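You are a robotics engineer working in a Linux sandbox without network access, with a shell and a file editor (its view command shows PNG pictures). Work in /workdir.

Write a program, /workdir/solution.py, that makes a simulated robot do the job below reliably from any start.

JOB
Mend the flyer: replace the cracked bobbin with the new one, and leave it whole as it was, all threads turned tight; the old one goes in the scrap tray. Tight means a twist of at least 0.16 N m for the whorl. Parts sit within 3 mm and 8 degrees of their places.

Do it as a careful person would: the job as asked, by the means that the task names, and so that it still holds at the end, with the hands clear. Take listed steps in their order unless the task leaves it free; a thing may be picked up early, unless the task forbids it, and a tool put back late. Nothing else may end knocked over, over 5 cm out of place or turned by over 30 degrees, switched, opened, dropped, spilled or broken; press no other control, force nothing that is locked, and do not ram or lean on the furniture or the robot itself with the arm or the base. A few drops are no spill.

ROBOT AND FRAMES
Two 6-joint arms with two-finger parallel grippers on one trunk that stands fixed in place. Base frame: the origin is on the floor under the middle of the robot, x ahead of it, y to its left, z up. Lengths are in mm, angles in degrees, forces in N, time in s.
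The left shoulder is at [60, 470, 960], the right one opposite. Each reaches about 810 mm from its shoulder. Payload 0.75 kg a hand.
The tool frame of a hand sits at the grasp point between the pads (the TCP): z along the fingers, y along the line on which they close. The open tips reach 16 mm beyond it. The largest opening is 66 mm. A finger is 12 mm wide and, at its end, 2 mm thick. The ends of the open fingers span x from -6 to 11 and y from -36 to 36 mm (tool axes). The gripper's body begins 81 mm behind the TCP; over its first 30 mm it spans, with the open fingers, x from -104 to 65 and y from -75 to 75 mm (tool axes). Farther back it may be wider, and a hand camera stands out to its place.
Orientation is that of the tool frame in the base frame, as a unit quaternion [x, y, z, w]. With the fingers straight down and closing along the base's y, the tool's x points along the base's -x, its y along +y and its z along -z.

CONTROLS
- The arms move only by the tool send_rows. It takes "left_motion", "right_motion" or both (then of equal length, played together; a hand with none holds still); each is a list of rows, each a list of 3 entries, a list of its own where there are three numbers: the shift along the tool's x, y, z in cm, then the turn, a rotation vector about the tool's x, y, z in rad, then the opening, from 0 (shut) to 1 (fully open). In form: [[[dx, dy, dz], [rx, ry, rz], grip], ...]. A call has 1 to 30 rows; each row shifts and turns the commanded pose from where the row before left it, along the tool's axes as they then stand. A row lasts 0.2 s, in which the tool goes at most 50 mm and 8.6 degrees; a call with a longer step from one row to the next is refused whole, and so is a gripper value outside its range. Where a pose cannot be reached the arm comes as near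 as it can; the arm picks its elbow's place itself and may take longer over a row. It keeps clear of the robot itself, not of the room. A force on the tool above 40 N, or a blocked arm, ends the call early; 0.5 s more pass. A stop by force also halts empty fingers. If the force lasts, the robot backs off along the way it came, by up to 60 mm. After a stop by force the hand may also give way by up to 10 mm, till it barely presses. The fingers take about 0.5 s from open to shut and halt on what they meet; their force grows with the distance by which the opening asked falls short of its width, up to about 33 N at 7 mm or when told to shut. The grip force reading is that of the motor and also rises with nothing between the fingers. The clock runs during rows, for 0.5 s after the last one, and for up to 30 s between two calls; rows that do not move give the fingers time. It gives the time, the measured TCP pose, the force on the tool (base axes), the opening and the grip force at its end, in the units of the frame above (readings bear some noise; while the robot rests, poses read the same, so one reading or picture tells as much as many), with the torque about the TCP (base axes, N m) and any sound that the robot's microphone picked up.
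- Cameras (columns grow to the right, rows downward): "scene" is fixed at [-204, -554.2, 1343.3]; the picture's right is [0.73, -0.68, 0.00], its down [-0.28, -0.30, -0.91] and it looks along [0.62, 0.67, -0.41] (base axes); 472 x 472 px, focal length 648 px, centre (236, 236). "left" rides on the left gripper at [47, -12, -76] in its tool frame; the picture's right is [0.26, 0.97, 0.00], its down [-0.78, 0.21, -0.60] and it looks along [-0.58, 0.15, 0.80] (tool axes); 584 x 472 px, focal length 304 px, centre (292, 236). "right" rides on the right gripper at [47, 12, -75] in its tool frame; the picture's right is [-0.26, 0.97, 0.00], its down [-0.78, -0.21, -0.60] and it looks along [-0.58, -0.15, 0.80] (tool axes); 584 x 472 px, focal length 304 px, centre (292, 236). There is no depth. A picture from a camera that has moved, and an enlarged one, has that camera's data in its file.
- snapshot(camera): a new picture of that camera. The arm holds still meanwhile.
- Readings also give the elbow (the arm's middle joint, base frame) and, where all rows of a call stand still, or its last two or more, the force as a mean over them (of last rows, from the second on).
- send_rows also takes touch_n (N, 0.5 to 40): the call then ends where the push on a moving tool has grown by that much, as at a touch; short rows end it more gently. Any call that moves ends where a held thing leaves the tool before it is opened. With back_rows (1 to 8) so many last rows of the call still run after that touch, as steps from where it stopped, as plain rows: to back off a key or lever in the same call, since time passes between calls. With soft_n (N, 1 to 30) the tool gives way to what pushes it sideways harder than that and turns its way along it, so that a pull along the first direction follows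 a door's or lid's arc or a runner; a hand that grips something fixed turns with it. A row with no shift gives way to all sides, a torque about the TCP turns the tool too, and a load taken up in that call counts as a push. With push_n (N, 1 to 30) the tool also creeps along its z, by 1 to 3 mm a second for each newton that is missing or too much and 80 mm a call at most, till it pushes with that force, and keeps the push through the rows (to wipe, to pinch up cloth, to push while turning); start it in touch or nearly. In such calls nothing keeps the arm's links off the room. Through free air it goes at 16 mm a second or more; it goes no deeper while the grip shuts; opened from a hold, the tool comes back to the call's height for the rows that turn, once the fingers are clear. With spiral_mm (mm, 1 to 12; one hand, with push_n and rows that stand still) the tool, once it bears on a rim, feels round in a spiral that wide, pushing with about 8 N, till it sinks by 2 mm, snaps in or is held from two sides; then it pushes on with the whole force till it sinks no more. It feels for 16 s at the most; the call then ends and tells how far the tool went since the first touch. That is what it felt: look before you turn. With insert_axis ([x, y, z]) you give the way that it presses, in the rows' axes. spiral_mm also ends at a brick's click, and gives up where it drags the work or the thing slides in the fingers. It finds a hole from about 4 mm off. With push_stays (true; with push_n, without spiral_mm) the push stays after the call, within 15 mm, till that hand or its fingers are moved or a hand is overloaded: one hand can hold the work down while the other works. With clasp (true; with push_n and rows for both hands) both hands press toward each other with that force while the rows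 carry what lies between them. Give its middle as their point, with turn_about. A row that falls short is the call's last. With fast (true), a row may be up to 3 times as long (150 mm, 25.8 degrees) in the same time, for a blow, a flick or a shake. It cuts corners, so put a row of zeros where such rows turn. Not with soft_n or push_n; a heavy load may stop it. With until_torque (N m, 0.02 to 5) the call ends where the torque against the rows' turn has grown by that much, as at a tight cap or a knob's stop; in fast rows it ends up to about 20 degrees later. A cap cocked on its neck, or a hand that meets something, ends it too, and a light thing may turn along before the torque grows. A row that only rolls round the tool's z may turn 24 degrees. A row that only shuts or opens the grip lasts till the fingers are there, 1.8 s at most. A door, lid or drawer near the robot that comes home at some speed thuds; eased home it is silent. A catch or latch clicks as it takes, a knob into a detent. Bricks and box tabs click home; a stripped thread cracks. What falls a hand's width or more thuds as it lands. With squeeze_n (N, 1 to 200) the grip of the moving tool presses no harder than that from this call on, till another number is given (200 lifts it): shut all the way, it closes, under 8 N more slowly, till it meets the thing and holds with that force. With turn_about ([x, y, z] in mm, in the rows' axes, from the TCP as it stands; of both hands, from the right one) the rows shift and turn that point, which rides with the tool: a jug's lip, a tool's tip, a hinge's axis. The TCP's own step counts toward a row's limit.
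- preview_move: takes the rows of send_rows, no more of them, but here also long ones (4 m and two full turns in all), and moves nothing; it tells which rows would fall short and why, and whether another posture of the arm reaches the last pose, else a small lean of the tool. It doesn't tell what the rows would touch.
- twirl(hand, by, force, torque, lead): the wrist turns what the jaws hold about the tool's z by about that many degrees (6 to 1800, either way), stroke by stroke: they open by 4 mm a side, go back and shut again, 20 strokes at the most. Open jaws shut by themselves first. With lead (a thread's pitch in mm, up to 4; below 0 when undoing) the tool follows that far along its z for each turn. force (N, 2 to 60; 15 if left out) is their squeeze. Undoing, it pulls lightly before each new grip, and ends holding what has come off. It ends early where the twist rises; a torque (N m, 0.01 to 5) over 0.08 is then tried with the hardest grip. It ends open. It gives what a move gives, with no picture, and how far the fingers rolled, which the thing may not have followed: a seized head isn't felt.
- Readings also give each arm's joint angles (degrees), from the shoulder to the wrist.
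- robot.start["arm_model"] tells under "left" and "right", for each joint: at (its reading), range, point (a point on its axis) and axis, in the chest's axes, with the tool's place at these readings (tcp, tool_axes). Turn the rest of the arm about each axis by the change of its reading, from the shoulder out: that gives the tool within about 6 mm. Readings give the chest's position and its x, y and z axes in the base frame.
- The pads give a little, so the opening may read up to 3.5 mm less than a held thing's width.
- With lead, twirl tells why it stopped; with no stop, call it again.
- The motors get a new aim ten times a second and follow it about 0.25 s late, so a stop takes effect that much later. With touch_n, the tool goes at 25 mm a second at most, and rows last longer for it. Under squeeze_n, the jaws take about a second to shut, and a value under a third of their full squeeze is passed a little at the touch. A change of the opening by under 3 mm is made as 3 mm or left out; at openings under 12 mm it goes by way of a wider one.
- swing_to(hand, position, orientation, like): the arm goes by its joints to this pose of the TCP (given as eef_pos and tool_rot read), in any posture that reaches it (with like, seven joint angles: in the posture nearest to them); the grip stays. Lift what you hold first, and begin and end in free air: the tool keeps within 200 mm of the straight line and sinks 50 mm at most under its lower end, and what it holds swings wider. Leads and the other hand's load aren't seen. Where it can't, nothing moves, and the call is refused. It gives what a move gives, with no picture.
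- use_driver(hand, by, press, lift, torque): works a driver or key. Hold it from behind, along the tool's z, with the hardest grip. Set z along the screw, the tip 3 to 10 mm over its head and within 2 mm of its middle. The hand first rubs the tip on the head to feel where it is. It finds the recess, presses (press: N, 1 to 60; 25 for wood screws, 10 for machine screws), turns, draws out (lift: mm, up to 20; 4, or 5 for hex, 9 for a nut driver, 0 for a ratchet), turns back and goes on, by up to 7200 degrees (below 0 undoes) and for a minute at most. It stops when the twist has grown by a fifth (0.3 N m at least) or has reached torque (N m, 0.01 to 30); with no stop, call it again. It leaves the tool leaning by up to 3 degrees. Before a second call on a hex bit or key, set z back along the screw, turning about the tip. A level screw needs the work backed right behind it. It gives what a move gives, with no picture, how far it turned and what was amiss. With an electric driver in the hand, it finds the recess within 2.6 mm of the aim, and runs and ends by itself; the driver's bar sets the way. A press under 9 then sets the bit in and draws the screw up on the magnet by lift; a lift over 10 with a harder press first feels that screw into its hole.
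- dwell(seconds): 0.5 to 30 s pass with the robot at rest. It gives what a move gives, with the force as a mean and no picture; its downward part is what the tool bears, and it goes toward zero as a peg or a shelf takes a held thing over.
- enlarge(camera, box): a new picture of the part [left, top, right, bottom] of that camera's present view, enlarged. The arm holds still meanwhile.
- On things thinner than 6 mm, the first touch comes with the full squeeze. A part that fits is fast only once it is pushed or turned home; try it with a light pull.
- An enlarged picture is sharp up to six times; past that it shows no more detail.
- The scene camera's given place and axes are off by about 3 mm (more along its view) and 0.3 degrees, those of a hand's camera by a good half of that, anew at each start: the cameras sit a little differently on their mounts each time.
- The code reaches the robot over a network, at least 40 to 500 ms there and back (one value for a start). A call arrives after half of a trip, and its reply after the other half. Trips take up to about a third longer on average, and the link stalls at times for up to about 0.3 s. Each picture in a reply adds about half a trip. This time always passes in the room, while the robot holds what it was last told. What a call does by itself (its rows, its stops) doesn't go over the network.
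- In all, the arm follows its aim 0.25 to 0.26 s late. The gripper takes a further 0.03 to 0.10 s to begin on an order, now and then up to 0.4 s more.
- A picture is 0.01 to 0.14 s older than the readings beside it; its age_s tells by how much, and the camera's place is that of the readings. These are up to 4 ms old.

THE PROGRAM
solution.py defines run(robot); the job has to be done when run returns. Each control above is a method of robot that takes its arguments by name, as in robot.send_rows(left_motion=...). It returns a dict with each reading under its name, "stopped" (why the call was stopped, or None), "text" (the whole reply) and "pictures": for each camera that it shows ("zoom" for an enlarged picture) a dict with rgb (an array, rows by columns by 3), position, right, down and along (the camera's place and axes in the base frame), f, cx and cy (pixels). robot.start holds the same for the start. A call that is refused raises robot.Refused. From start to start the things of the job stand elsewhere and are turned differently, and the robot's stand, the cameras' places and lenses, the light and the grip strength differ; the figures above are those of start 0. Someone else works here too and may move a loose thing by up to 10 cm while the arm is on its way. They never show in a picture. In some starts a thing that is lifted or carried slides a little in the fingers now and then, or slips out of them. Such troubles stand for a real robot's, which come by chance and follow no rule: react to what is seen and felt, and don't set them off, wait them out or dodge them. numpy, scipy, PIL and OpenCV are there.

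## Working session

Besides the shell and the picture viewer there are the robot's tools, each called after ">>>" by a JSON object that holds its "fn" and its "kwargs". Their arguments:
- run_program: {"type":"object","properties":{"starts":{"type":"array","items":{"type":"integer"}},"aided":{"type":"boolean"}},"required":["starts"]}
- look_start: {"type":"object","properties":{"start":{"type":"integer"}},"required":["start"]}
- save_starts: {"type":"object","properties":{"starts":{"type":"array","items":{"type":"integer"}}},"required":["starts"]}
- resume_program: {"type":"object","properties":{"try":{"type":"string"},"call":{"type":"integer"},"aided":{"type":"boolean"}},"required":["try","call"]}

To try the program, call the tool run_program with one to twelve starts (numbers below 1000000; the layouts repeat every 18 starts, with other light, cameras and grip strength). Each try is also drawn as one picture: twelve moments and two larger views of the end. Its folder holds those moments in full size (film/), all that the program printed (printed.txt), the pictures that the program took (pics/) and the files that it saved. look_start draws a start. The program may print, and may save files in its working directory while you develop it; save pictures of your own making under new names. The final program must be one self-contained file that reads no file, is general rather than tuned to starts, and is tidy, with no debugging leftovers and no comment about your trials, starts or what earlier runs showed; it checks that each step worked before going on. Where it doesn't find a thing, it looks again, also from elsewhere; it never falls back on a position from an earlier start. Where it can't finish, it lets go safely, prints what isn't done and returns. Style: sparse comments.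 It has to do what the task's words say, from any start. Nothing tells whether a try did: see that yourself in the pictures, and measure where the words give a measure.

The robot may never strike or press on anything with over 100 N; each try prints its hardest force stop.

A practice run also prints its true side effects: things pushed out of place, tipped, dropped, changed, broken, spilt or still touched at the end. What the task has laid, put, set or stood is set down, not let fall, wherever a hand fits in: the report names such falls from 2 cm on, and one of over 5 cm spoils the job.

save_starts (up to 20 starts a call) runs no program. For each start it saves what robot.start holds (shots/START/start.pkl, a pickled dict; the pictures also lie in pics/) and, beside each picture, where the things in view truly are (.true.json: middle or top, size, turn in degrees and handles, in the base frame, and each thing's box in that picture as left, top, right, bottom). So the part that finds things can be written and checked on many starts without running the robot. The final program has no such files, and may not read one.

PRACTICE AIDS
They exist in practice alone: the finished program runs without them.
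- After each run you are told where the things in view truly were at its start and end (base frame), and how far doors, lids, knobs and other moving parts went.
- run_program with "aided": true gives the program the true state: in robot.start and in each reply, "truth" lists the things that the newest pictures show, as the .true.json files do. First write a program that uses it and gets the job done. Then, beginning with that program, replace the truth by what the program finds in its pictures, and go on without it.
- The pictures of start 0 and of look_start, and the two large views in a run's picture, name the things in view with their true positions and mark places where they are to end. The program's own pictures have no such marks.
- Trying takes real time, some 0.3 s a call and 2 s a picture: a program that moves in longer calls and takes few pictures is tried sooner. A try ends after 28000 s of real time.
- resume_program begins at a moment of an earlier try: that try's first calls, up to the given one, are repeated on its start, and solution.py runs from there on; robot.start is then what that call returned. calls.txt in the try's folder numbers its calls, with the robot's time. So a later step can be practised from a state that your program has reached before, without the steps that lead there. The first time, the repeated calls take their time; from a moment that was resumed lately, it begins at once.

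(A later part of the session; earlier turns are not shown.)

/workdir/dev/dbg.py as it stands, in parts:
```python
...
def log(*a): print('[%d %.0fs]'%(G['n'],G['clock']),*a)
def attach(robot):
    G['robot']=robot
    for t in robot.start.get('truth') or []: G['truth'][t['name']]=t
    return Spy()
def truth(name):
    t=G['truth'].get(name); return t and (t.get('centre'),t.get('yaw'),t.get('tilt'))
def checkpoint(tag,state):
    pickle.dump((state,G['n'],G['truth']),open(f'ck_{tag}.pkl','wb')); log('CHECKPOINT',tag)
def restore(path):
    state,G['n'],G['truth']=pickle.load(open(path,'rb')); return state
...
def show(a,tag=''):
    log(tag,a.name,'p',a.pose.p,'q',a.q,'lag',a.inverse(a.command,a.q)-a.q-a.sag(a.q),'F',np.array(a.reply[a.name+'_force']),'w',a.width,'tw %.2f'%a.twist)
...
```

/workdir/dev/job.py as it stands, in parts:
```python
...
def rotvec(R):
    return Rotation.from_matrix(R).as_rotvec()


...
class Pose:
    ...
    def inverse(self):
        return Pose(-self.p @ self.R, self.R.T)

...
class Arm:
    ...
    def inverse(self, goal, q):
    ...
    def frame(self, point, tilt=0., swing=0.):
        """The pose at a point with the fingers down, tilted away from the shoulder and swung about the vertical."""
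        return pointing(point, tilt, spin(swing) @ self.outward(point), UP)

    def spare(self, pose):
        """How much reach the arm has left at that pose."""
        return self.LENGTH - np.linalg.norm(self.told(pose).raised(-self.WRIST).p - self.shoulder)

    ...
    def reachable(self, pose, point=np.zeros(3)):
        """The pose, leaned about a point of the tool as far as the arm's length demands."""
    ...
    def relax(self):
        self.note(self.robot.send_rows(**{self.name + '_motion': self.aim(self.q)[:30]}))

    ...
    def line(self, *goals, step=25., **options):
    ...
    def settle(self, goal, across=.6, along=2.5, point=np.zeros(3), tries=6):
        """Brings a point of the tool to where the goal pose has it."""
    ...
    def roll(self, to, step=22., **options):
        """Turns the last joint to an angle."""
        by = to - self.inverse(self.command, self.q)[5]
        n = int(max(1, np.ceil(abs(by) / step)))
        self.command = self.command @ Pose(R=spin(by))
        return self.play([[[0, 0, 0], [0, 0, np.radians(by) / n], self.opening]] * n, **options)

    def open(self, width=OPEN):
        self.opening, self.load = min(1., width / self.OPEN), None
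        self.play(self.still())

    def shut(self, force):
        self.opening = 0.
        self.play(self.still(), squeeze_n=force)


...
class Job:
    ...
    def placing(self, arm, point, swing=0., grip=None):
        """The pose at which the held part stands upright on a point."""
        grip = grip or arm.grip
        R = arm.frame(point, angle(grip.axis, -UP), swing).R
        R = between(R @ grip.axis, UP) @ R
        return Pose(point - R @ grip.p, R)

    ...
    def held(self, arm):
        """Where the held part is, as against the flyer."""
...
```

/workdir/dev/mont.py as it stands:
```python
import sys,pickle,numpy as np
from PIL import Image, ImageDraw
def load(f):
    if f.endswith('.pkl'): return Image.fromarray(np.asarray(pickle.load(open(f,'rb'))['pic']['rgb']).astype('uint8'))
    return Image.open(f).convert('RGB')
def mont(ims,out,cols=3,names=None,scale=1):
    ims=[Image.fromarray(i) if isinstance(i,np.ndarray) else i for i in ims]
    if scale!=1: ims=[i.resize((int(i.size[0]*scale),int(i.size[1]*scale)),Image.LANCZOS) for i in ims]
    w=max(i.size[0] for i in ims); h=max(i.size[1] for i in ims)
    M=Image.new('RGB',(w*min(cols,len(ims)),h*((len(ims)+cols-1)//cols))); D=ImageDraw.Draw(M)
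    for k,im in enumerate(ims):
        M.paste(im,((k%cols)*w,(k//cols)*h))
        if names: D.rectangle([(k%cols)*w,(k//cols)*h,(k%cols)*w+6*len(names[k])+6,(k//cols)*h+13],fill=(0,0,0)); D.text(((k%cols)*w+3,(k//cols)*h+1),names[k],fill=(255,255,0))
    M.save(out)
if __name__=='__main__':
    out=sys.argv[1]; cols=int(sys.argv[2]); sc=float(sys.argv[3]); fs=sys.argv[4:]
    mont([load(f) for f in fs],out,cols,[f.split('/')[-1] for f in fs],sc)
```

>>> {"fn": "resume_program", "kwargs": {"try": "017_start3", "call": 58, "aided": true}}

```text
start 3: the program ran to its end; ended at 400 s after 172 calls; force stops 0; side effects: flyer whorl is still touched; picture: runs/020_start3/film.png
truly, at the start (base frame, mm): new bobbin middle [514.0, 253.0, 830.0], turned 18.0 degrees; leather collar middle [430.0, 60.0, 945.0], turned -90.0 degrees; whorl middle [430.0, 60.0, 963.0], turned -90.0 degrees; cracked bobbin middle [430.0, 60.0, 888.0], turned -90.0 degrees; scrap tray inside top [415.0, -105.0, 784.0], turned -90.0 degrees; scrap tray middle [415.0, -105.0, 795.0], turned -90.0 degrees; cake of yarn middle [480.0, -285.0, 807.0], turned -90.0 degrees; woven place mat middle [510.0, 374.0, 781.0], its own corners [[661.0, 318.0, 781.0], [660.0, 320.0, 783.0], [362.0, 322.0, 783.0], [361.0, 321.0, 781.0]], 52% lying open
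truly, at the end (base frame, mm): new bobbin middle [429.0, 60.0, 888.0], turned -3.0 degrees; leather collar middle [430.0, 60.0, 945.0], turned -81.0 degrees; whorl middle [429.0, 61.0, 984.0], turned 99.0 degrees; cracked bobbin middle [420.0, -112.0, 834.0], turned -98.0 degrees; scrap tray inside top [415.0, -105.0, 784.0], turned -90.0 degrees; scrap tray middle [415.0, -105.0, 795.0], turned -90.0 degrees; yarn winder crank middle [650.0, -165.0, 882.0], turned to 0.0 degrees (shut 0.0, open 360.0); cake of yarn middle [440.0, -405.0, 807.0], turned -90.0 degrees; fourth handwork table drawer middle [500.0, 171.0, 655.0], slid to 0.0 (shut 0.0, open 340.0); cone of yarn middle [710.0, 240.0, 871.0], turned -90.0 degrees; woven place mat middle [510.0, 374.0, 781.0], its own corners [[661.0, 319.0, 781.0], [660.0, 320.0, 783.0], [363.0, 321.0, 783.0], [362.0, 320.0, 781.0]], 52% lying open; cake of yarn middle [480.0, -285.0, 807.0], turned -90.0 degrees; fifth handwork table drawer middle [501.0, -135.0, 655.0], slid to 0.0 (shut 0.0, open 340.0)
truly, parts that move: fourth handwork table drawer slides from 0 (shut) to 340 (open) mm: 0 at the start, 0 to 0 on the way, 0 at the end; third handwork table drawer slides from 0 (shut) to 340 (open) mm: 0 at the start, 0 to 0 on the way, 0 at the end; fifth handwork table drawer slides from 0 (shut) to 340 (open) mm: 0 at the start, 0 to 0 on the way, 0 at the end; yarn winder crank turns from 0 (shut) to 360 (open) degrees: 0 at the start, 0 to 0 on the way, 0 at the end; last handwork table drawer slides from 0 (shut) to 340 (open) mm: 0 at the start, 0 to 0 on the way, 0 at the end
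10 score 0.56 p [434.1   59.49 839.94] d [ 0.12 -0.   -0.09] rot [ 0.   -0.03  0.09]
[217 378s] f217_47 solids 1 score 0.77 p [434.76  60.84 979.64] d [ 0.12 -0.09  0.34] rot [ -3.19   1.93 153.11]
[218 382s] 4 rows  left p [434.81  62.98 993.05] q [  47.69   46.38   31.04   -1.74  103.33 -160.36] lag [ 0.17  0.42 -0.76  0.02  0.61  0.35] F [ 2.  -1.5 -0.7] w 43.7 tw -0.02
[219 384s] 4 rows  left p [433.51  62.48 992.04] q [  47.78   46.15   31.66   -1.59  103.02 -160.65] lag [ 0.1   0.22 -0.62 -0.15  0.36  0.29] F [ 3.  -3.2  0.9] w 43.7 tw -0.01
[220 385s] 4 rows  left p [434.02  62.28 990.42] q [  47.74   46.43   31.45   -1.56  103.07 -160.93] lag [ 0.08 -0.28  0.22 -0.03 -0.14  0.29] F [ 1.5 -1.8  0.9] w 43.7 tw -0.01
[221 387s] 4 rows  left p [434.01  61.78 989.35] q [  47.74   46.26   31.98   -1.47  102.57 -161.22] lag [ 0.06 -0.09 -0.53 -0.09  0.51  0.29] F [ 1.7 -1.4 -1.6] w 43.7 tw 0.03
[222 388s] 4 rows  left p [433.32  62.88 995.63] q [  47.75   46.56   30.19   -1.57  104.19 -160.34] lag [ 0.05  1.03 -1.42  0.    0.82  0.22] F [-6.9  6.7 -3.5] w 43.7 tw -0.03
[223 390s] 4 rows  left p [434.22  62.19 987.57] q [  47.7    46.84   31.23   -1.47  103.2  -160.6 ] lag [ 0.11  0.   -1.04 -0.09  0.79  0.25] F [ 3.7 -4.7  1.2] w 43.7 tw 0.04
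[224 390s] f224_48 solids 10 score 0.60 p [433.7   59.71 839.99] d [-0.28  0.21 -0.04] rot [-0.02  0.02  0.3 ]
[225 390s] f225_49 solids 1 score 0.76 p [434.94  59.85 971.15] d [ 0.05  0.31 -0.66] rot [ -2.55   1.85 153.5 ]
[226 393s] 4 rows  left p [434.26  62.52 986.46] q [  47.65   45.98   33.08   -1.41  101.97 -160.91] lag [ 0.15  0.25 -1.85 -0.07  1.32  0.31] F [ 6.9 -8.9  2.7] w 43.7 tw 0.01
[227 395s] 4 rows  left p [433.94  62.41 988.58] q [  47.71   44.94   34.62   -1.46  100.78 -161.07] lag [ 0.07  0.29 -1.53  0.06  1.14  0.16] F [ 5.5 -6.2  1.7] w 43.7 tw -0.01
[228 396s] 4 rows  left p [433.35  63.42 996.38] q [  47.67   46.21   30.71   -1.45  104.   -160.86] lag [ 0.15  1.3  -1.92 -0.1   1.04  0.22] F [-4.1  3.9 -1.8] w 43.7 tw 0.04
[229 398s] 4 rows  left p [433.85  62.51 994.53] q [  47.68   46.05   31.37   -1.39  103.25 -161.15] lag [ 0.12  0.44 -0.66 -0.06  0.42  0.29] F [-2.8  2.7 -1.7] w 43.7 tw 0.02
[230 399s] 4 rows  left p [433.35  62.02 992.01] q [  47.74   46.     31.97   -1.35  102.82 -161.59] lag [ 0.03  0.06 -0.59 -0.03  0.35  0.43] F [ 4.2 -5.4  3.2] w 43.7 tw -0.03
[230 399s] aligned [  0.96   0.35 131.12] [-0.03  0.03  1.  ] ([429.0, 61.0, 984.0], 99.0, 3)
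[230 399s] CHECKPOINT aligned3
```

```bash
cd /workdir; cat runs/020_start3/printed.txt | sed -e 's/ q \[.*\] F / F /' | cut -c1-170
```

```text
[59 116s] 13 rows  right p [ 299.5 -400.  1130.8] F [-0.4  0.2  0.3] w 65.9 tw 0.02
[60 118s] 1 rows  left p [334.06 235.69 844.13] F [-1.3  0.7 -0.3] w 41.0 tw -0.00
[61 122s] 18 rows  left p [ 436.35   56.54 1025.59] F [ 1.  -2.4  1.5] w 41.0 tw -0.04
[62 122s] f062_1 solids 10 score 0.70 p [434.28  61.12 840.47] d [0.3  1.63 0.44] rot [-0.04 -0.04  0.43]
[63 125s] 5 rows  left p [436.7   57.76 993.93] F [-6.6  6.2 -3.8] w 41.0 tw -0.00
[64 125s] f064_2 solids 10 score 0.71 p [434.06  58.9  840.1 ] d [ 0.07 -0.59  0.06] rot [-0.02  0.03  0.16]
[65 128s] 5 rows  left p [436.18  57.92 958.88] F [ 4.8 -5.7  2. ] w 41.0 tw -0.01
[66 129s] 4 rows  left p [436.49  57.23 955.23] F [ 7.7 -8.5  5.7] w 41.0 tw 0.04
[67 131s] 1 rows {'squeeze_n': 15} left p [436.    57.23 955.76] F [-2.2  1.9  0.2] w 24.6 tw 0.01
[67 131s] [ 3.17  0.06 15.7 ]
[68 133s] 8 rows  left p [436.71  56.84 998.  ] F [ 5.7 -7.7  2.2] w 24.6 tw -0.03
[69 133s] f069_3 solids 1 score 0.78 p [434.73  59.61 981.75] d [-0.56  1.16 -0.37] rot [-2.53 -2.42  0.57]
[72 138s] 13 rows  right p [ 238.7  -50.3 1040.6] F [-0.4  2.3  0.3] w 65.9 tw -0.01
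[74 145s] 28 rows  left p [356.68 437.33 828.01] F [-0.4  0.7 -1.9] w 24.6 tw 0.02
[75 145s] f075_4 solids 1 score 0.77 p [351.92 438.09 812.  ] d [-0.46 -0.04  0.  ] rot [-0.03  0.07 42.25]
[76 148s] 8 rows  left p [361.88 437.39 800.18] F [-5.   0.4 25.9] w 24.6 tw 0.08
[78 150s] 1 rows  left p [362.38 437.2  800.4 ] F [2.8 0.3 2.6] w 41.3 tw 0.01
[79 152s] 5 rows  left p [359.29 436.41 846.54] F [-0.7 -0.2 -0.2] w 41.3 tw 0.00
[80 152s] f080_5 solids 1 score 0.81 p [356.13 436.73 782.7 ] d [-1.74 -0.96 -1.67] rot [-1.57  1.4  -0.  ]
[80 152s] parked [356.13 436.73 782.7 ] ([358.0, 442.0, 787.0], -36.0, 0)
[80 152s] CHECKPOINT collar
[81 156s] 13 rows  right p [ 300.7 -400.1 1129.7] F [1.8 0.2 1.1] w 65.9 tw -0.01
[82 157s] 1 rows  left p [359.69 436.21 846.74] F [ 1.2 -0.1  0. ] w 65.9 tw 0.01
[83 162s] 19 rows  left p [408.32  89.35 985.1 ] F [ 0.3  0.5 -0.9] w 65.9 tw -0.04
[84 162s] f084_6 solids 9 score 0.73 p [435.29  61.68 840.01] d [ 1.31  2.18 -0.02] rot [ 0.18 -0.36 -0.21]
[85 164s] 5 rows  left p [421.94  73.15 958.01] F [-2.8  1.1 -1.5] w 65.9 tw 0.00
[86 164s] f086_7 solids 9 score 0.71 p [433.77  59.05 840.04] d [-0.21 -0.45  0.01] rot [-0.01  0.02  0.06]
[87 167s] 5 rows  left p [435.7   58.33 934.64] F [-0.8  0.9 -0.8] w 65.9 tw 0.01
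[88 169s] 1 rows {'squeeze_n': 20} left p [434.7   56.93 935.04] F [-1.2  0.3  1.2] w 52.6 tw 0.06
[89 173s] 18 rows  left p [ 435.69   55.59 1076.6 ] F [ 2.4 -3.4  0.8] w 52.6 tw 0.04
[90 173s] f090_8 solids 1 score 0.72 p [434.45  57.54 981.7 ] d [-0.03 -0.79  0.1 ] rot [-0.64 -0.1   0.55]
[92 179s] 20 rows  left p [ 427.37 -112.76  911.35] F [-4.2  7.6 -1.7] w 52.6 tw -0.04
[93 179s] f093_9 solids 1 score 0.68 p [ 427.22 -110.5   815.81] d [ 0.97 -1.62 -0.7 ] rot [-0.48 -0.52 -9.94]
[94 182s] 8 rows  left p [ 426.71 -116.71  881.02] F [ 1.7 -3.   4.6] w 52.6 tw 0.03
[96 185s] 1 rows  left p [ 426.89 -115.49  882.53] F [-2.5  4.2 -0.3] w 65.5 tw -0.01
[97 187s] 5 rows  left p [412.37 -91.46 911.04] F [ 2.1 -3.7  0.3] w 65.5 tw -0.01
[98 187s] f098_10 solids 1 score 0.70 p [ 425.88 -111.36  785.46] d [-1.37  3.76 -1.04] rot [ 0.14 -0.59  0.  ]
[98 187s] tray [ 425.88 -111.36  785.46] ([420.0, -112.0, 834.0], -98.0, 0)
[98 187s] CHECKPOINT old
[99 189s] 1 rows  left p [412.37 -91.36 911.24] F [ 2.4 -3.7 -0.7] w 65.5 tw 0.01
[100 193s] 19 rows  left p [488.43 265.46 933.15] F [-0.1  0.1 -0.5] w 65.5 tw 0.06
[101 193s] f101_11 solids 1 score 0.72 p [512.14 248.4  781.17] d [-5.67 -3.6  -1.19] rot [-0.6   1.08 -0.  ]
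[102 196s] 5 rows  left p [501.05 256.15 901.49] F [-2.   0.4 -1.2] w 65.5 tw -0.08
[103 196s] f103_12 solids 1 score 0.70 p [512.35 248.69 781.16] d [-1.67 -0.75  0.01] rot [-0.59  1.05  0.  ]
[104 198s] 5 rows  left p [514.64 249.56 874.77] F [-2.   1.2 -0.8] w 65.5 tw 0.00
[105 200s] 4 rows  left p [515.52 250.11 875.55] F [1.2 0.1 0.4] w 65.5 tw -0.01
[106 202s] 4 rows  left p [516.72 249.17 876.07] F [ 1.9 -0.2 -0.4] w 65.5 tw -0.03
[107 203s] 1 rows {'squeeze_n': 20} left p [516.33 248.87 876.  ] F [ 3.1 -1.1  1.5] w 52.6 tw -0.06
[107 203s] CHECKPOINT taken
[108 207s] 14 rows  right p [337.  -80.1 981.5] F [-0.2  1.2  0.3] w 65.9 tw -0.05
[109 207s] f109_13 solids 8 score 0.72 p [424.4   63.44 831.51] d [-9.58  3.94 -8.52] rot [-3.53 -3.73  4.95]
[110 209s] 6 rows  left p [514.12 249.78 911.92] F [ 1.  -0.2 -0.7] w 52.6 tw -0.02
[111 209s] f111_14 solids 1 score 0.76 p [510.48 249.69 817.72] d [-0.48 -1.16  0.62] rot [-0.53  1.15  0.35]
[112 215s] 21 rows  left p [ 436.34   59.32 1085.6 ] F [0.4 0.  0. ] w 52.6 tw -0.03
[113 215s] f113_15 solids 1 score 0.65 p [435.07  60.4  991.4 ] d [-0.39  0.08  0.06] rot [ -0.26  -0.46 -22.56]
[114 218s] 4 rows  left p [ 435.9    58.58 1069.24] F [-1.3  2.1 -2.5] w 52.6 tw 0.01
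[115 219s] 4 rows  left p [ 436.18   58.33 1066.08] F [-3.6  3.5 -4.3] w 52.6 tw 0.01
[116 221s] 4 rows  left p [ 436.59   57.98 1066.52] F [-0.7  2.5 -2.7] w 52.6 tw -0.02
[117 222s] 4 rows  left p [ 438.28   58.36 1067.54] F [ 1.6 -2.   0.2] w 52.6 tw 0.03
[118 224s] 4 rows  left p [ 436.3    57.98 1067.15] F [ 4.2 -4.8  2.1] w 52.6 tw -0.01
[119 226s] 4 rows  left p [ 436.52   58.71 1073.24] F [ 0.1 -0.8  0. ] w 52.6 tw 0.01
[120 226s] f120_16 solids 1 score 0.65 p [434.84  59.62 979.11] d [ 0.03 -0.16  0.06] rot [ -0.37  -0.21 -21.76]
[121 228s] 4 rows  left p [ 436.32   59.08 1072.43] F [ 3.2 -4.   2.3] w 52.6 tw -0.02
[122 228s] f122_17 solids 1 score 0.64 p [434.4   59.93 978.18] d [ 0.28  0.1  -0.13] rot [ -0.43   0.03 -21.47]
[122 228s] aligned [  0.42   0.44 138.15] [0.   0.01 1.  ] ([431.0, 61.0, 1026.0], -4.0, 0)
[122 228s] CHECKPOINT aligned
[123 231s] 7 rows  left p [ 436.21   58.8  1047.03] F [-0.5  1.4 -1.7] w 52.6 tw -0.02
[123 231s] down left p [ 436.21   58.8  1047.03] F [-0.5  1.4 -1.7] w 52.6 tw -0.02
[124 231s] f124_18 solids 1 score 0.67 p [434.37  59.44 952.97] d [ 0.09 -0.02  0.2 ] rot [ -0.45   0.12 -21.07]
[124 231s] 112 [  0.39  -0.05 112.94] [0.   0.01 1.  ] ([431.0, 61.0, 1001.0], -4.0, 1)
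[125 234s] 8 rows  left p [ 436.2    59.07 1013.2 ] F [-0.2 -1.1 -1.7] w 52.6 tw -0.03
[125 234s] down left p [ 436.2    59.07 1013.2 ] F [-0.2 -1.1 -1.7] w 52.6 tw -0.03
[126 234s] f126_19 solids 1 score 0.65 p [433.47  59.46 919.26] d [-0.37 -0.23  0.11] rot [ -0.55   0.59 -20.61]
[126 234s] 80 [-0.51 -0.03 79.23] [0.01 0.01 1.  ] ([431.0, 61.0, 967.0], -4.0, 1)
[127 238s] 8 rows  left p [436.1   58.67 974.99] F [-1.4  0.7  0. ] w 52.6 tw -0.02
[127 238s] down left p [436.1   58.67 974.99] F [-1.4  0.7  0. ] w 52.6 tw -0.02
[128 238s] f128_20 solids 1 score 0.61 p [432.84  58.83 881.05] d [-0.43 -0.14 -0.01] rot [ -0.38   0.69 -20.36]
[128 238s] 40 [-1.14 -0.66 41.02] [0.01 0.   1.  ] ([430.0, 60.0, 929.0], -3.0, 1)
[129 241s] 9 rows  left p [436.1   57.71 933.82] F [-2.9  0.2  2.8] w 52.6 tw -0.02
[129 241s] down left p [436.1   57.71 933.82] F [-2.9  0.2  2.8] w 52.6 tw -0.02
[130 241s] f130_21 solids 1 score 0.59 p [433.23  58.83 840.25] d [0.18 1.41 0.37] rot [ -0.33   0.59 -20.06]
[130 241s] -4 [-0.76 -0.67  0.21] [0.01 0.   1.  ] ([430.0, 60.0, 888.0], -3.0, 1)
[132 245s] 1 rows  left p [435.99  58.2  933.87] F [-0.8  1.2 -1. ] w 65.5 tw -0.02
[133 247s] 5 rows  left p [419.48  74.28 970.46] F [ 1.7 -3.6  0.8] w 65.5 tw 0.00
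[134 247s] f134_22 solids 9 score 0.68 p [433.06  60.1  840.02] d [-0.92  0.61 -0.01] rot [0.02 0.01 0.4 ]
[134 247s] ([429.0, 60.0, 888.0], -3.0, 0)
[134 247s] CHECKPOINT new
[135 251s] 13 rows  right p [ 300.01 -399.57 1130.25] F [ 0.7 -0.4  0.9] w 65.9 tw -0.04
[136 253s] 1 rows  left p [420.34  74.94 970.61] F [1.1 0.2 0.3] w 40.6 tw 0.05
[137 257s] 20 rows  left p [357.17 435.39 866.15] F [ 1.1  0.2 -0.4] w 40.6 tw 0.01
[138 257s] f138_23 solids 1 score 0.79 p [354.78 433.3  783.  ] d [-1.35 -3.43  0.31] rot [-1.74  1.64 -0.  ]
[139 260s] 5 rows  left p [356.46 432.87 830.92] F [ 0.6 -0.4 -0.2] w 40.6 tw 0.00
[140 260s] f140_24 solids 1 score 0.80 p [356.22 434.31 782.96] d [ 1.04  0.58 -0.03] rot [-1.87  1.74 -0.  ]
[141 262s] 5 rows  left p [357.87 434.37 800.54] F [ 0.5 -0.9 -2.2] w 40.6 tw -0.01
[142 264s] 4 rows  left p [359.57 434.4  800.57] F [2.5 0.9 0.2] w 40.6 tw 0.04
[143 265s] 4 rows  left p [360.18 433.91 800.09] F [-6.6 -0.6 21.5] w 40.6 tw 0.11
[144 267s] 1 rows {'squeeze_n': 15} left p [359.52 426.31 799.72] F [ -7.6 -10.2  23.7] w 24.6 tw -0.03
[145 269s] 6 rows  left p [358.93 426.32 839.45] F [-0.9 -0.2 -1.3] w 24.2 tw 0.02
[146 269s] f146_25 solids 1 score 0.74 p [354.19 426.93 822.76] d [-1.84 -7.79  0.11] rot [-1.59  1.48  0.35]
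[147 276s] 27 rows  left p [ 437.74   57.53 1008.18] F [-6.3  6.5 -3. ] w 24.2 tw 0.02
[148 276s] f148_26 solids 9 score 0.61 p [432.44  56.69 840.23] d [-1.54 -2.81  0.2 ] rot [-0.26  0.22 -0.41]
[149 276s] f149_27 solids 1 score 0.77 p [436.93  62.33 990.33] d [ 0.36 -0.47 -0.74] rot [ -0.62  -2.9  -39.85]
[150 279s] 4 rows  left p [435.17  57.2  993.98] F [-5.6  5.3 -3.1] w 24.2 tw 0.02
[151 281s] 4 rows  left p [437.42  56.84 993.59] F [ 6.1 -6.8  2.8] w 24.2 tw 0.01
[152 283s] 4 rows  left p [436.19  57.2  990.92] F [-0.4 -1.3 -0.4] w 24.2 tw -0.01
[153 284s] 4 rows  left p [437.06  57.66 994.  ] F [ 0.7 -0.4  0.5] w 24.2 tw 0.00
[154 286s] 4 rows  left p [437.08  57.46 993.33] F [ 5.4 -7.3  2.7] w 24.2 tw 0.00
[155 287s] 4 rows  left p [436.18  56.26 993.03] F [ 0.8 -0.2 -0.4] w 24.2 tw 0.00
[156 287s] f156_28 solids 9 score 0.65 p [433.6   59.56 839.99] d [-0.38  0.07 -0.04] rot [0.01 0.   0.17]
[157 287s] f157_29 solids 1 score 0.77 p [434.5   59.38 975.51] d [0.11 0.31 0.05] rot [ -0.51  -1.37 -39.38]
[157 287s] aligned [  0.52  -0.11 135.48] [-0.02  0.02  1.  ] ([430.0, 60.0, 981.0], -83.0, 1)
[157 287s] CHECKPOINT aligned2
[158 291s] 7 rows  left p [436.53  56.89 969.22] F [-2.1  3.3 -2.8] w 24.2 tw -0.06
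[158 291s] down left p [436.53  56.89 969.22] F [-2.1  3.3 -2.8] w 24.2 tw -0.06
[159 291s] f159_30 solids 9 score 0.65 p [433.97  60.02 839.45] d [-0.02  0.53 -0.58] rot [ 0.   -0.01  0.12]
[160 291s] f160_31 solids 1 score 0.72 p [434.31  59.45 952.04] d [-0.12 -0.12 -0.22] rot [ -0.46  -0.99 -38.71]
[160 291s] 116 [  0.33  -0.04 112.01] [-0.01  0.01  1.  ] ([430.0, 61.0, 957.0], -82.0, 1)
[161 295s] 6 rows  left p [436.93  56.93 958.51] F [-4.3  4.4 -3.1] w 24.2 tw 0.01
[161 295s] down left p [436.93  56.93 958.51] F [-4.3  4.4 -3.1] w 24.2 tw 0.01
[162 295s] f162_32 solids 9 score 0.64 p [434.34  59.77 840.26] d [0.35 0.27 0.23] rot [ 0.03 -0.04  0.15]
[163 295s] f163_33 solids 1 score 0.56 p [434.56  59.65 940.49] d [0.05 0.02 0.01] rot [ -0.68  -1.2  -38.16]
[163 295s] 96 [  0.58   0.15 100.46] [-0.02  0.02  1.  ] ([430.0, 61.0, 946.0], -81.0, 2)
[165 299s] 1 rows  left p [436.78  55.99 958.02] F [ 1.6 -2.4  1. ] w 41.3 tw -0.03
[166 301s] 5 rows  left p [ 434.91   58.7  1006.17] F [-5.9  6.7 -3.5] w 41.3 tw -0.02
[167 301s] f167_34 solids 10 score 0.54 p [433.76  58.76 840.37] d [-0.22 -0.74  0.34] rot [-0.04  0.04  0.29]
[167 301s] ([430.0, 60.0, 945.0], -81.0, 0)
[167 301s] CHECKPOINT collar2
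[168 304s] 1 rows  left p [ 434.61   59.61 1007.92] F [-4.4  4.5 -1.9] w 61.2 tw -0.01
[169 308s] 15 rows  left p [333.87 235.65 866.07] F [-0.3  0.9 -1.2] w 61.2 tw 0.01
[170 308s] f170_35 solids 1 score 0.76 p [335.62 234.8  781.74] d [ 1.01 -1.75 -0.51] rot [-0.15  0.28  0.  ]
[171 310s] 5 rows  left p [336.07 234.25 829.07] F [ 1.5 -2.4 -0.8] w 61.2 tw 0.02
[172 310s] f172_36 solids 1 score 0.78 p [335.76 235.09 782.08] d [0.04 0.24 0.34] rot [-0.22  0.37 -0.  ]
[173 313s] 5 rows  left p [335.06 235.74 799.63] F [-1.9  1.3 -0.9] w 61.2 tw 0.01
[174 314s] 4 rows  left p [336.01 233.98 799.94] F [ 2.4 -0.6  0.1] w 61.2 tw -0.01
[175 316s] 4 rows  left p [336.59 235.07 799.91] F [-1.   1.7 -1.1] w 61.2 tw -0.00
[176 318s] 4 rows  left p [336.98 234.75 800.78] F [1.6 0.1 0. ] w 61.2 tw 0.03
[177 319s] 4 rows  left p [335.25 235.52 801.3 ] F [-1.7  0.9 -0.2] w 61.2 tw -0.01
[178 321s] 4 rows  left p [336.6  234.37 798.62] F [-1.9  3.4 24.3] w 61.2 tw 0.20
[179 322s] 1 rows {'squeeze_n': 20} left p [331.85 228.15 798.59] F [-7.6 -2.2 21.8] w 43.7 tw 0.03
[180 324s] 6 rows  left p [331.66 227.65 838.  ] F [ 0.5 -0.2 -0.2] w 43.7 tw 0.00
[181 324s] f181_37 solids 1 score 0.73 p [330.92 228.54 821.37] d [-4.74 -6.11 -0.11] rot [-0.46  0.42  0.25]
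[183 334s] 38 rows  left p [ 435.27   63.28 1008.33] F [-6.5  7.4 -2.8] w 43.7 tw 0.01
[184 334s] f184_38 solids 10 score 0.55 p [433.16  58.36 840.02] d [-0.83 -1.13 -0.01] rot [0.15 0.15 1.94]
[185 334s] f185_39 solids 1 score 0.77 p [436.45  61.88 992.06] d [-0.16 -0.85  0.26] rot [ -4.6    3.08 151.72]
[186 337s] 4 rows  left p [434.94  63.58 993.68] F [ 5.9 -6.   3.8] w 43.7 tw 0.00
[187 339s] 4 rows  left p [435.24  62.88 993.43] F [ 5.1 -6.3  2.7] w 43.7 tw -0.02
[188 340s] 4 rows  left p [434.24  62.68 988.83] F [ 0.2 -0.3 -0.9] w 43.7 tw -0.00
[189 342s] 4 rows  left p [434.34  61.88 986.86] F [ 2.5 -3.6  1. ] w 43.7 tw 0.05
[190 344s] 4 rows  left p [434.03  63.08 992.26] F [-2.   2.  -2.2] w 43.7 tw -0.00
[191 345s] 4 rows  left p [434.24  63.58 994.14] F [ 2.9 -3.7  2.1] w 43.7 tw 0.01
[192 345s] f192_40 solids 10 score 0.58 p [433.75  59.55 839.9 ] d [-0.23  0.05 -0.13] rot [ 0.02 -0.01  0.48]
[193 345s] f193_41 solids 1 score 0.76 p [434.88  60.99 977.69] d [ 0.05 -0.05 -0.23] rot [ -2.88   1.83 151.86]
[194 348s] 4 rows  left p [434.91  63.07 992.61] F [ 6.1 -6.6  2.9] w 43.7 tw -0.04
[195 350s] 4 rows  left p [434.22  62.38 987.77] F [ 6.3 -6.6  1.4] w 43.7 tw 0.00
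[196 352s] 4 rows  left p [433.91  62.08 987.42] F [ 7.4 -9.2  2.8] w 43.7 tw 0.00
[197 353s] 4 rows  left p [433.31  63.97 989.81] F [-0.2 -1.4 -0.2] w 43.7 tw -0.01
[198 355s] 4 rows  left p [434.2   62.17 988.19] F [ 6.5 -6.7  1.5] w 43.7 tw 0.00
[199 356s] 4 rows  left p [434.21  62.58 994.19] F [ 3.3 -4.1  2.3] w 43.7 tw 0.00
[200 356s] f200_42 solids 10 score 0.58 p [434.28  59.54 840.27] d [0.29 0.04 0.23] rot [-0.    0.    0.21]
[201 356s] f201_43 solids 1 score 0.76 p [434.45  60.2  977.5 ] d [0.14 0.31 0.11] rot [ -2.68   1.99 152.24]
[202 359s] 4 rows  left p [434.12  62.84 990.32] F [-5.   5.5 -3.6] w 43.7 tw 0.01
[203 361s] 4 rows  left p [434.51  62.93 989.98] F [ 5.4 -7.9  2.8] w 43.7 tw -0.01
[204 363s] 4 rows  left p [434.61  62.23 986.6 ] F [ 6.8 -7.4  1.8] w 43.7 tw -0.04
[205 364s] 4 rows  left p [433.81  62.53 986.88] F [-3.6  3.7 -3.2] w 43.7 tw 0.01
[206 366s] 4 rows  left p [433.3   62.81 995.23] F [-0.6  1.5 -1.4] w 43.7 tw -0.01
[207 368s] 4 rows  left p [434.72  63.43 995.23] F [-3.9  4.8 -4.6] w 43.7 tw -0.05
[208 368s] f208_44 solids 10 score 0.58 p [434.    59.43 839.96] d [ 0.02 -0.06 -0.07] rot [-0.    0.01  0.12]
[209 368s] f209_45 solids 1 score 0.75 p [434.99  61.17 979.16] d [-0.21 -0.04  0.32] rot [ -2.73   1.9  152.71]
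[210 371s] 4 rows  left p [435.17  62.68 991.93] F [-2.9  2.9 -2.6] w 43.7 tw 0.01
[211 372s] 4 rows  left p [433.68  62.49 986.85] F [ 6.7 -7.3  2.3] w 43.7 tw 0.00
[212 374s] 4 rows  left p [434.17  62.78 989.14] F [ 6.1 -7.2  2.6] w 43.7 tw -0.03
[213 375s] 4 rows  left p [433.76  62.78 985.87] F [ 7.6 -7.4  3.5] w 43.7 tw 0.01
[214 377s] 4 rows  left p [433.36  62.07 985.44] F [ 7.9 -7.   2.8] w 43.7 tw 0.03
[215 378s] 4 rows  left p [434.27  63.28 995.34] F [-6.7  7.1 -2.5] w 43.7 tw -0.02
[216 378s] f216_46 solids 10 score 0.56 p [434.1   59.49 839.94] d [ 0.12 -0.   -0.09] rot [ 0.   -0.03  0.09]
[217 378s] f217_47 solids 1 score 0.77 p [434.76  60.84 979.64] d [ 0.12 -0.09  0.34] rot [ -3.19   1.93 153.11]
[218 382s] 4 rows  left p [434.81  62.98 993.05] F [ 2.  -1.5 -0.7] w 43.7 tw -0.02
[219 384s] 4 rows  left p [433.51  62.48 992.04] F [ 3.  -3.2  0.9] w 43.7 tw -0.01
[220 385s] 4 rows  left p [434.02  62.28 990.42] F [ 1.5 -1.8  0.9] w 43.7 tw -0.01
[221 387s] 4 rows  left p [434.01  61.78 989.35] F [ 1.7 -1.4 -1.6] w 43.7 tw 0.03
[222 388s] 4 rows  left p [433.32  62.88 995.63] F [-6.9  6.7 -3.5] w 43.7 tw -0.03
[223 390s] 4 rows  left p [434.22  62.19 987.57] F [ 3.7 -4.7  1.2] w 43.7 tw 0.04
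[224 390s] f224_48 solids 10 score 0.60 p [433.7   59.71 839.99] d [-0.28  0.21 -0.04] rot [-0.02  0.02  0.3 ]
[225 390s] f225_49 solids 1 score 0.76 p [434.94  59.85 971.15] d [ 0.05  0.31 -0.66] rot [ -2.55   1.85 153.5 ]
[226 393s] 4 rows  left p [434.26  62.52 986.46] F [ 6.9 -8.9  2.7] w 43.7 tw 0.01
[227 395s] 4 rows  left p [433.94  62.41 988.58] F [ 5.5 -6.2  1.7] w 43.7 tw -0.01
[228 396s] 4 rows  left p [433.35  63.42 996.38] F [-4.1  3.9 -1.8] w 43.7 tw 0.04
[229 398s] 4 rows  left p [433.85  62.51 994.53] F [-2.8  2.7 -1.7] w 43.7 tw 0.02
[230 399s] 4 rows  left p [433.35  62.02 992.01] F [ 4.2 -5.4  3.2] w 43.7 tw -0.03
[230 399s] aligned [  0.96   0.35 131.12] [-0.03  0.03  1.  ] ([429.0, 61.0, 984.0], 99.0, 3)
[230 399s] CHECKPOINT aligned3
```

```bash
cd /workdir; cat > solution.py <<'E'
import sys; sys.path.insert(0,'/workdir/dev')
from dbg import *
def run(robot):
    robot=attach(robot)
    J=restore('/workdir/runs/020_start3/ck_aligned3.pkl'); arm=J.arms[0]
    log(arm.error.p,np.degrees(rotvec(arm.error.R)),arm.grip.p,arm.grip.axis,arm.spare(arm.pose))
    pose=J.held(arm); log(J.flyer.inverse()(pose.p),pose.axis,truth('whorl'))
    g=J.placing(arm,J.flyer([0,0,115]),160)
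    arm.line(arm.reachable(g,arm.grip.p),step=5,hold=True); show(arm,'down')
    pose=J.held(arm); log(J.flyer.inverse()(pose.p),pose.axis,truth('whorl')); checkpoint('seated',J)
    for to in(-120,-80,-40,0,40,80,120,160):
        arm.roll(to,10); show(arm,'roll'); log(truth('whorl'))
    pose=J.held(arm); log(J.flyer.inverse()(pose.p),pose.axis,truth('whorl')); checkpoint('stroke1',J)
    arm.relax(); arm.open(60); show(arm,'open'); log(truth('whorl'))
    for k in range(2):
        arm.roll(-160); arm.settle(arm.frame(J.flyer([0,0,131-k]),0,160),.8,3); arm.shut(20); show(arm,'shut')
        for to in(0,160):
            arm.roll(to,16); show(arm,'roll'); log(truth('whorl'))
        arm.open(60)
    checkpoint('stroke3',J)
E
cd dev; ls ../runs/020_start3/pics | head -20; python3 mont.py ../pics/m.png 3 .7 $(ls ../runs/020_start3/pics/*.png | sed -n 4,9p)
```

```text
076_zoom.json
076_zoom.png
081_zoom.json
081_zoom.png
083_zoom.json
083_zoom.png
089_zoom.json
089_zoom.png
090_left.json
090_left.png
091_scene.json
091_scene.png
093_right.json
093_right.png
096_zoom.json
096_zoom.png
101_zoom.json
101_zoom.png
106_zoom.json
106_zoom.png
```

>>> {"fn": "resume_program", "kwargs": {"try": "020_start3", "call": 230, "aided": true}}

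```text
start 3: the program ran to its end; ended at 458 s after 35 calls; force stops 0; side effects: none; picture: runs/021_start3/film.png
truly, at the start (base frame, mm): new bobbin middle [514.0, 253.0, 830.0], turned 18.0 degrees; leather collar middle [430.0, 60.0, 945.0], turned -90.0 degrees; whorl middle [430.0, 60.0, 963.0], turned -90.0 degrees; cracked bobbin middle [430.0, 60.0, 888.0], turned -90.0 degrees; scrap tray inside top [415.0, -105.0, 784.0], turned -90.0 degrees; scrap tray middle [415.0, -105.0, 795.0], turned -90.0 degrees; cake of yarn middle [480.0, -285.0, 807.0], turned -90.0 degrees; woven place mat middle [510.0, 374.0, 781.0], its own corners [[661.0, 318.0, 781.0], [660.0, 320.0, 783.0], [362.0, 322.0, 783.0], [361.0, 321.0, 781.0]], 52% lying open
truly, at the end (base frame, mm): new bobbin middle [429.0, 60.0, 888.0], turned -3.0 degrees; leather collar middle [431.0, 60.0, 945.0], turned -81.0 degrees; whorl middle [430.0, 60.0, 964.0], turned -135.0 degrees; cracked bobbin middle [421.0, -113.0, 834.0], turned -100.0 degrees; scrap tray inside top [415.0, -105.0, 784.0], turned -90.0 degrees; scrap tray middle [415.0, -105.0, 795.0], turned -90.0 degrees; yarn winder crank middle [650.0, -165.0, 882.0], turned to 0.0 degrees (shut 0.0, open 360.0); fourth handwork table drawer middle [500.0, 171.0, 655.0], slid to 0.0 (shut 0.0, open 340.0); cone of yarn middle [710.0, 240.0, 871.0], turned -90.0 degrees; cake of yarn middle [440.0, -405.0, 807.0], turned -90.0 degrees; woven place mat middle [510.0, 374.0, 781.0], its own corners [[661.0, 318.0, 781.0], [660.0, 320.0, 783.0], [363.0, 321.0, 783.0], [362.0, 320.0, 781.0]], 52% lying open; fifth handwork table drawer middle [501.0, -135.0, 655.0], slid to 0.0 (shut 0.0, open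 340.0); cake of yarn middle [480.0, -285.0, 807.0], turned -90.0 degrees
truly, parts that move: fourth handwork table drawer slides from 0 (shut) to 340 (open) mm: 0 at the start, 0 to 0 on the way, 0 at the end; third handwork table drawer slides from 0 (shut) to 340 (open) mm: 0 at the start, 0 to 0 on the way, 0 at the end; fifth handwork table drawer slides from 0 (shut) to 340 (open) mm: 0 at the start, 0 to 0 on the way, 0 at the end; yarn winder crank turns from 0 (shut) to 360 (open) degrees: 0 at the start, 0 to 0 on the way, 0 at the end; last handwork table drawer slides from 0 (shut) to 340 (open) mm: 0 at the start, 0 to 0 on the way, 0 at the end
97] F [-1.7  0.7  3.1] w 43.7 tw -0.08
[240 412s] ([430.0, 60.0, 967.0], -101.0, 0)
[241 413s] roll left p [434.53  59.5  976.81] q [ 48.43  48.86  29.54  -3.16 104.    79.18] lag [ 0.18  1.87 -1.36 -0.08  1.31  0.82] F [-5.3  3.2  0.5] w 43.7 tw -0.05
[241 413s] ([430.0, 60.0, 967.0], -141.0, 0)
[242 415s] roll left p [434.23  60.11 975.94] q [ 48.4   49.21  29.05  -3.11 104.54 119.48] lag [ 0.22  1.48 -0.79 -0.12  0.71  0.51] F [ 2.2 -4.6 11.4] w 43.7 tw -0.03
[242 415s] ([430.0, 60.0, 967.0], 179.0, 0)
[243 417s] roll left p [434.23  60.41 975.75] q [ 48.37  48.91  29.66  -3.08 104.16 159.31] lag [ 0.24  1.74 -1.32 -0.13  1.03  0.68] F [-5.   6.3 -0.7] w 43.7 tw -0.06
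[243 417s] ([430.0, 60.0, 967.0], 139.0, 0)
[244 417s] f244_5 solids 10 score 0.56 p [434.59  59.18 840.14] d [ 0.61 -0.31  0.11] rot [-0.08  0.05 -0.51]
[245 417s] f245_6 solids 1 score 0.71 p [434.52  59.38 958.28] d [-0.5  -0.18  1.76] rot [  -0.01    0.04 -166.  ]
[245 417s] [  0.54  -0.11 118.25] [ 0. -0.  1.] ([430.0, 60.0, 967.0], 139.0, 0)
[245 417s] CHECKPOINT stroke1
[247 421s] open left p [433.3   60.33 975.65] q [ 48.37  48.78  29.9   -2.99 103.97 159.54] lag [ 0.    0.13 -0.24 -0.09  0.18 -0.22] F [-4.  5. -2.] w 59.7 tw -0.02
[247 421s] ([430.0, 60.0, 967.0], 139.0, 0)
[251 430s] shut left p [434.43  60.01 971.34] q [  47.69   48.16   31.89   -1.21  102.23 -160.42] lag [ 0.06  0.77 -1.41  0.01  1.04  0.33] F [ 5.7 -7.3  7.4] w 44.9 tw -0.05
[252 433s] roll left p [433.92  60.41 970.99] q [ 47.65  48.48  31.34  -1.1  102.86  -1.08] lag [ 0.1   0.55 -1.07 -0.11  0.6   1.09] F [-5.3  5.2 -0.4] w 44.9 tw -0.02
[252 433s] ([430.0, 60.0, 966.0], -21.0, 0)
[253 436s] roll left p [434.73  60.31 970.72] q [ 47.62  48.34  31.66  -1.16 102.4  158.77] lag [ 0.14  0.61 -1.22 -0.07  0.89  1.22] F [ 1.7 -2.8 -0.2] w 44.9 tw -0.05
[253 436s] ([430.0, 60.0, 966.0], 179.0, 0)
[262 452s] shut left p [434.23  60.31 966.32] q [  47.67   47.77   33.6    -1.18  101.02 -160.53] lag [ 0.1   0.06 -0.84 -0.06  0.52  0.19] F [ 2.6 -3.3  1.9] w 44.9 tw 0.04
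[263 454s] roll left p [433.93  61.11 965.91] q [ 47.62  47.61  33.98  -1.15 100.99  -0.72] lag [ 0.14  0.31 -1.4  -0.1   0.73  0.73] F [-1.8  2.3  0.6] w 44.5 tw -0.01
[263 454s] ([430.0, 60.0, 965.0], 20.0, 0)
[264 457s] roll left p [435.23  59.81 966.6 ] q [ 47.62  47.63  33.82  -1.16 100.54 158.96] lag [ 0.15  0.21 -1.09 -0.1   1.02  1.03] F [-1.6 -0.8 -1.2] w 44.1 tw 0.00
[264 457s] ([430.0, 60.0, 965.0], -135.0, 0)
[265 458s] CHECKPOINT stroke3
```

View /workdir/pics/m.png

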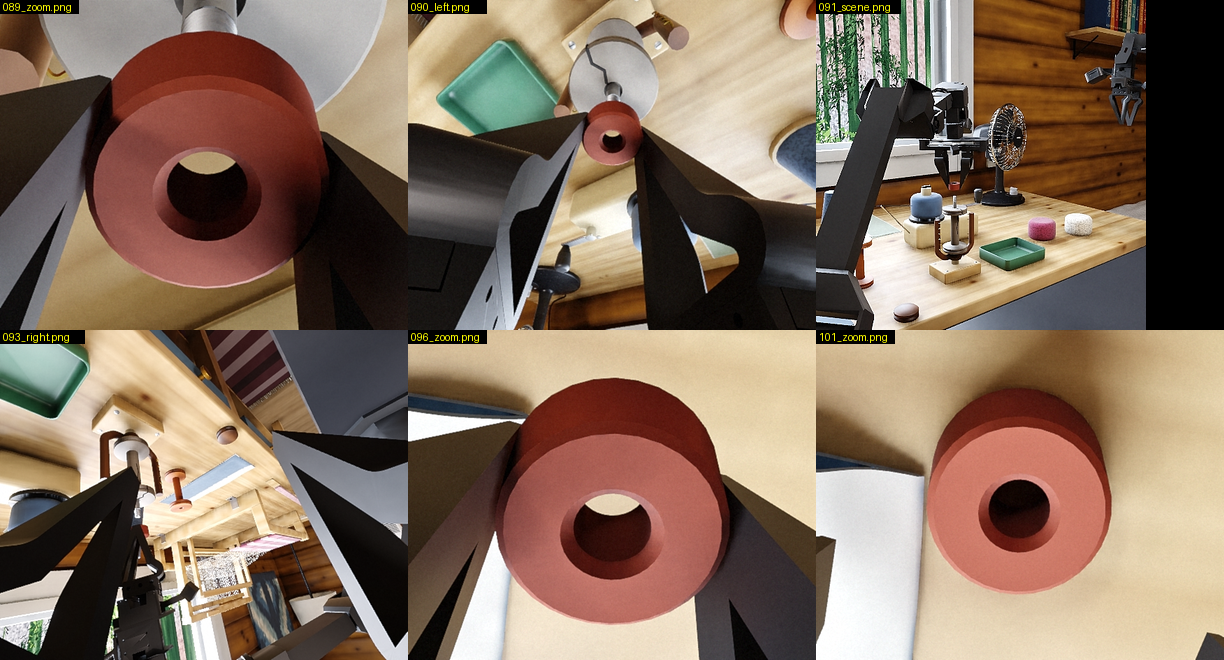

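```bash
cd /workdir; cat runs/021_start3/printed.txt | cut -c1-200 | head -24; cat > solution.py <<'E'
import sys; sys.path.insert(0,'/workdir/dev')
from dbg import *
def run(robot):
    robot=attach(robot)
    J=restore('/workdir/runs/021_start3/ck_stroke3.pkl'); arm=J.arms[0]
    arm.roll(-160); arm.settle(arm.frame(J.flyer([0,0,127]),0,160),.8,3); arm.shut(20); show(arm,'shut')
    arm.roll(100,16); show(arm,'roll'); log(truth('whorl')); arm.open(60)
    arm.roll(-160); arm.settle(arm.frame(J.flyer([0,0,127]),0,160),.8,3); arm.shut(20); show(arm,'shut')
    checkpoint('near',J)
    for to in range(-150,160,6):
        arm.roll(to,3); log('to',to,'q5 %.2f'%arm.q[5],'tw %.2f'%arm.twist,truth('whorl'),arm.width)
        if arm.twist<-.3: break
    log(arm.reply['text'])
E
```

```text
[230 0s] [-2.    4.37  3.26] [-2.9  -0.99 -0.48] [ 1.71  0.56 16.5 ] [-0.01  0.   -1.  ] 2.8458808271739144
[231 0s] f231_1 solids 10 score 0.63 p [433.54  59.2  839.98] d [-0.44 -0.29 -0.05] rot [ 0.01  0.03 -0.29]
[232 0s] f232_2 solids 1 score 0.74 p [434.18  61.02 974.61] d [-0.11  0.9  -1.  ] rot [ -6.5    6.95 154.69]
[232 0s] [  0.2    1.53 134.58] [-0.06  0.1   0.99] ([429.0, 63.0, 983.0], 100.0, 7)
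[233 402s] down left p [434.78  61.03 979.8 ] q [  48.35   48.06   30.46   -3.06  103.63 -160.16] lag [ 0.26  2.55 -2.07 -0.11  1.53  0.43] F [-5.6  5.8  1.7] w 43.7 tw -0.01
[234 402s] f234_3 solids 10 score 0.60 p [434.61  59.93 839.98] d [ 0.63  0.43 -0.05] rot [ 0.08 -0.03  0.62]
[235 402s] f235_4 solids 1 score 0.75 p [434.71  59.3  960.71] d [-0.07 -0.82 -1.66] rot [ -5.63   3.18 152.69]
[235 402s] [  0.73  -0.2  120.68] [-0.06  0.06  1.  ] ([430.0, 61.0, 969.0], 98.0, 5)
[235 402s] CHECKPOINT seated
[236 405s] roll left p [435.03  60.7  978.79] q [  48.32   48.9    29.08   -3.16  104.49 -121.21] lag [ 0.28  1.73 -0.71  0.01  0.7   1.21] F [-4.   6.2  0.3] w 43.7 tw -0.01
[236 405s] ([430.0, 60.0, 968.0], 60.0, 0)
[237 407s] roll left p [435.53  60.3  978.39] q [ 48.3   49.24  28.5   -3.13 104.74 -80.77] lag [ 0.3   1.42 -0.2  -0.02  0.51  0.78] F [-6.9  8.6 -0.1] w 43.7 tw -0.05
[237 407s] ([430.0, 60.0, 968.0], 19.0, 0)
[238 408s] roll left p [435.33  60.1  977.6 ] q [ 48.33  49.07  28.98  -3.15 104.41 -41.04] lag [ 0.26  1.63 -0.76 -0.01  0.91  1.04] F [ 4.8 -4.7 10.4] w 43.7 tw -0.04
[238 408s] ([430.0, 60.0, 967.0], -20.0, 0)
[239 410s] roll left p [435.03  59.6  977.42] q [ 48.34  49.07  29.01  -3.04 104.33  -0.8 ] lag [ 0.25  1.67 -0.86 -0.15  1.03  0.8 ] F [ 0.7 -0.4  3.2] w 43.7 tw -0.05
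[239 410s] ([430.0, 60.0, 967.0], -61.0, 0)
[240 412s] roll left p [434.93  59.6  977.02] q [ 48.39  48.9   29.41  -3.14 104.05  39.03] lag [ 0.22  1.85 -1.28 -0.08  1.31  0.97] F [-1.7  0.7  3.1] w 43.7 tw -0.08
[240 412s] ([430.0, 60.0, 967.0], -101.0, 0)
[241 413s] roll left p [434.53  59.5  976.81] q [ 48.43  48.86  29.54  -3.16 104.    79.18] lag [ 0.18  1.87 -1.36 -0.08  1.31  0.82] F [-5.3  3.2  0.5] w 43.7 tw -0.05
[241 413s] ([430.0, 60.0, 967.0], -141.0, 0)
[242 415s] roll left p [434.23  60.11 975.94] q [ 48.4   49.21  29.05  -3.11 104.54 119.48] lag [ 0.22  1.48 -0.79 -0.12  0.71  0.51] F [ 2.2 -4.6 11.4] w 43.7 tw -0.03
[242 415s] ([430.0, 60.0, 967.0], 179.0, 0)
[243 417s] roll left p [434.23  60.41 975.75] q [ 48.37  48.91  29.66  -3.08 104.16 159.31] lag [ 0.24  1.74 -1.32 -0.13  1.03  0.68] F [-5.   6.3 -0.7] w 43.7 tw -0.06
```

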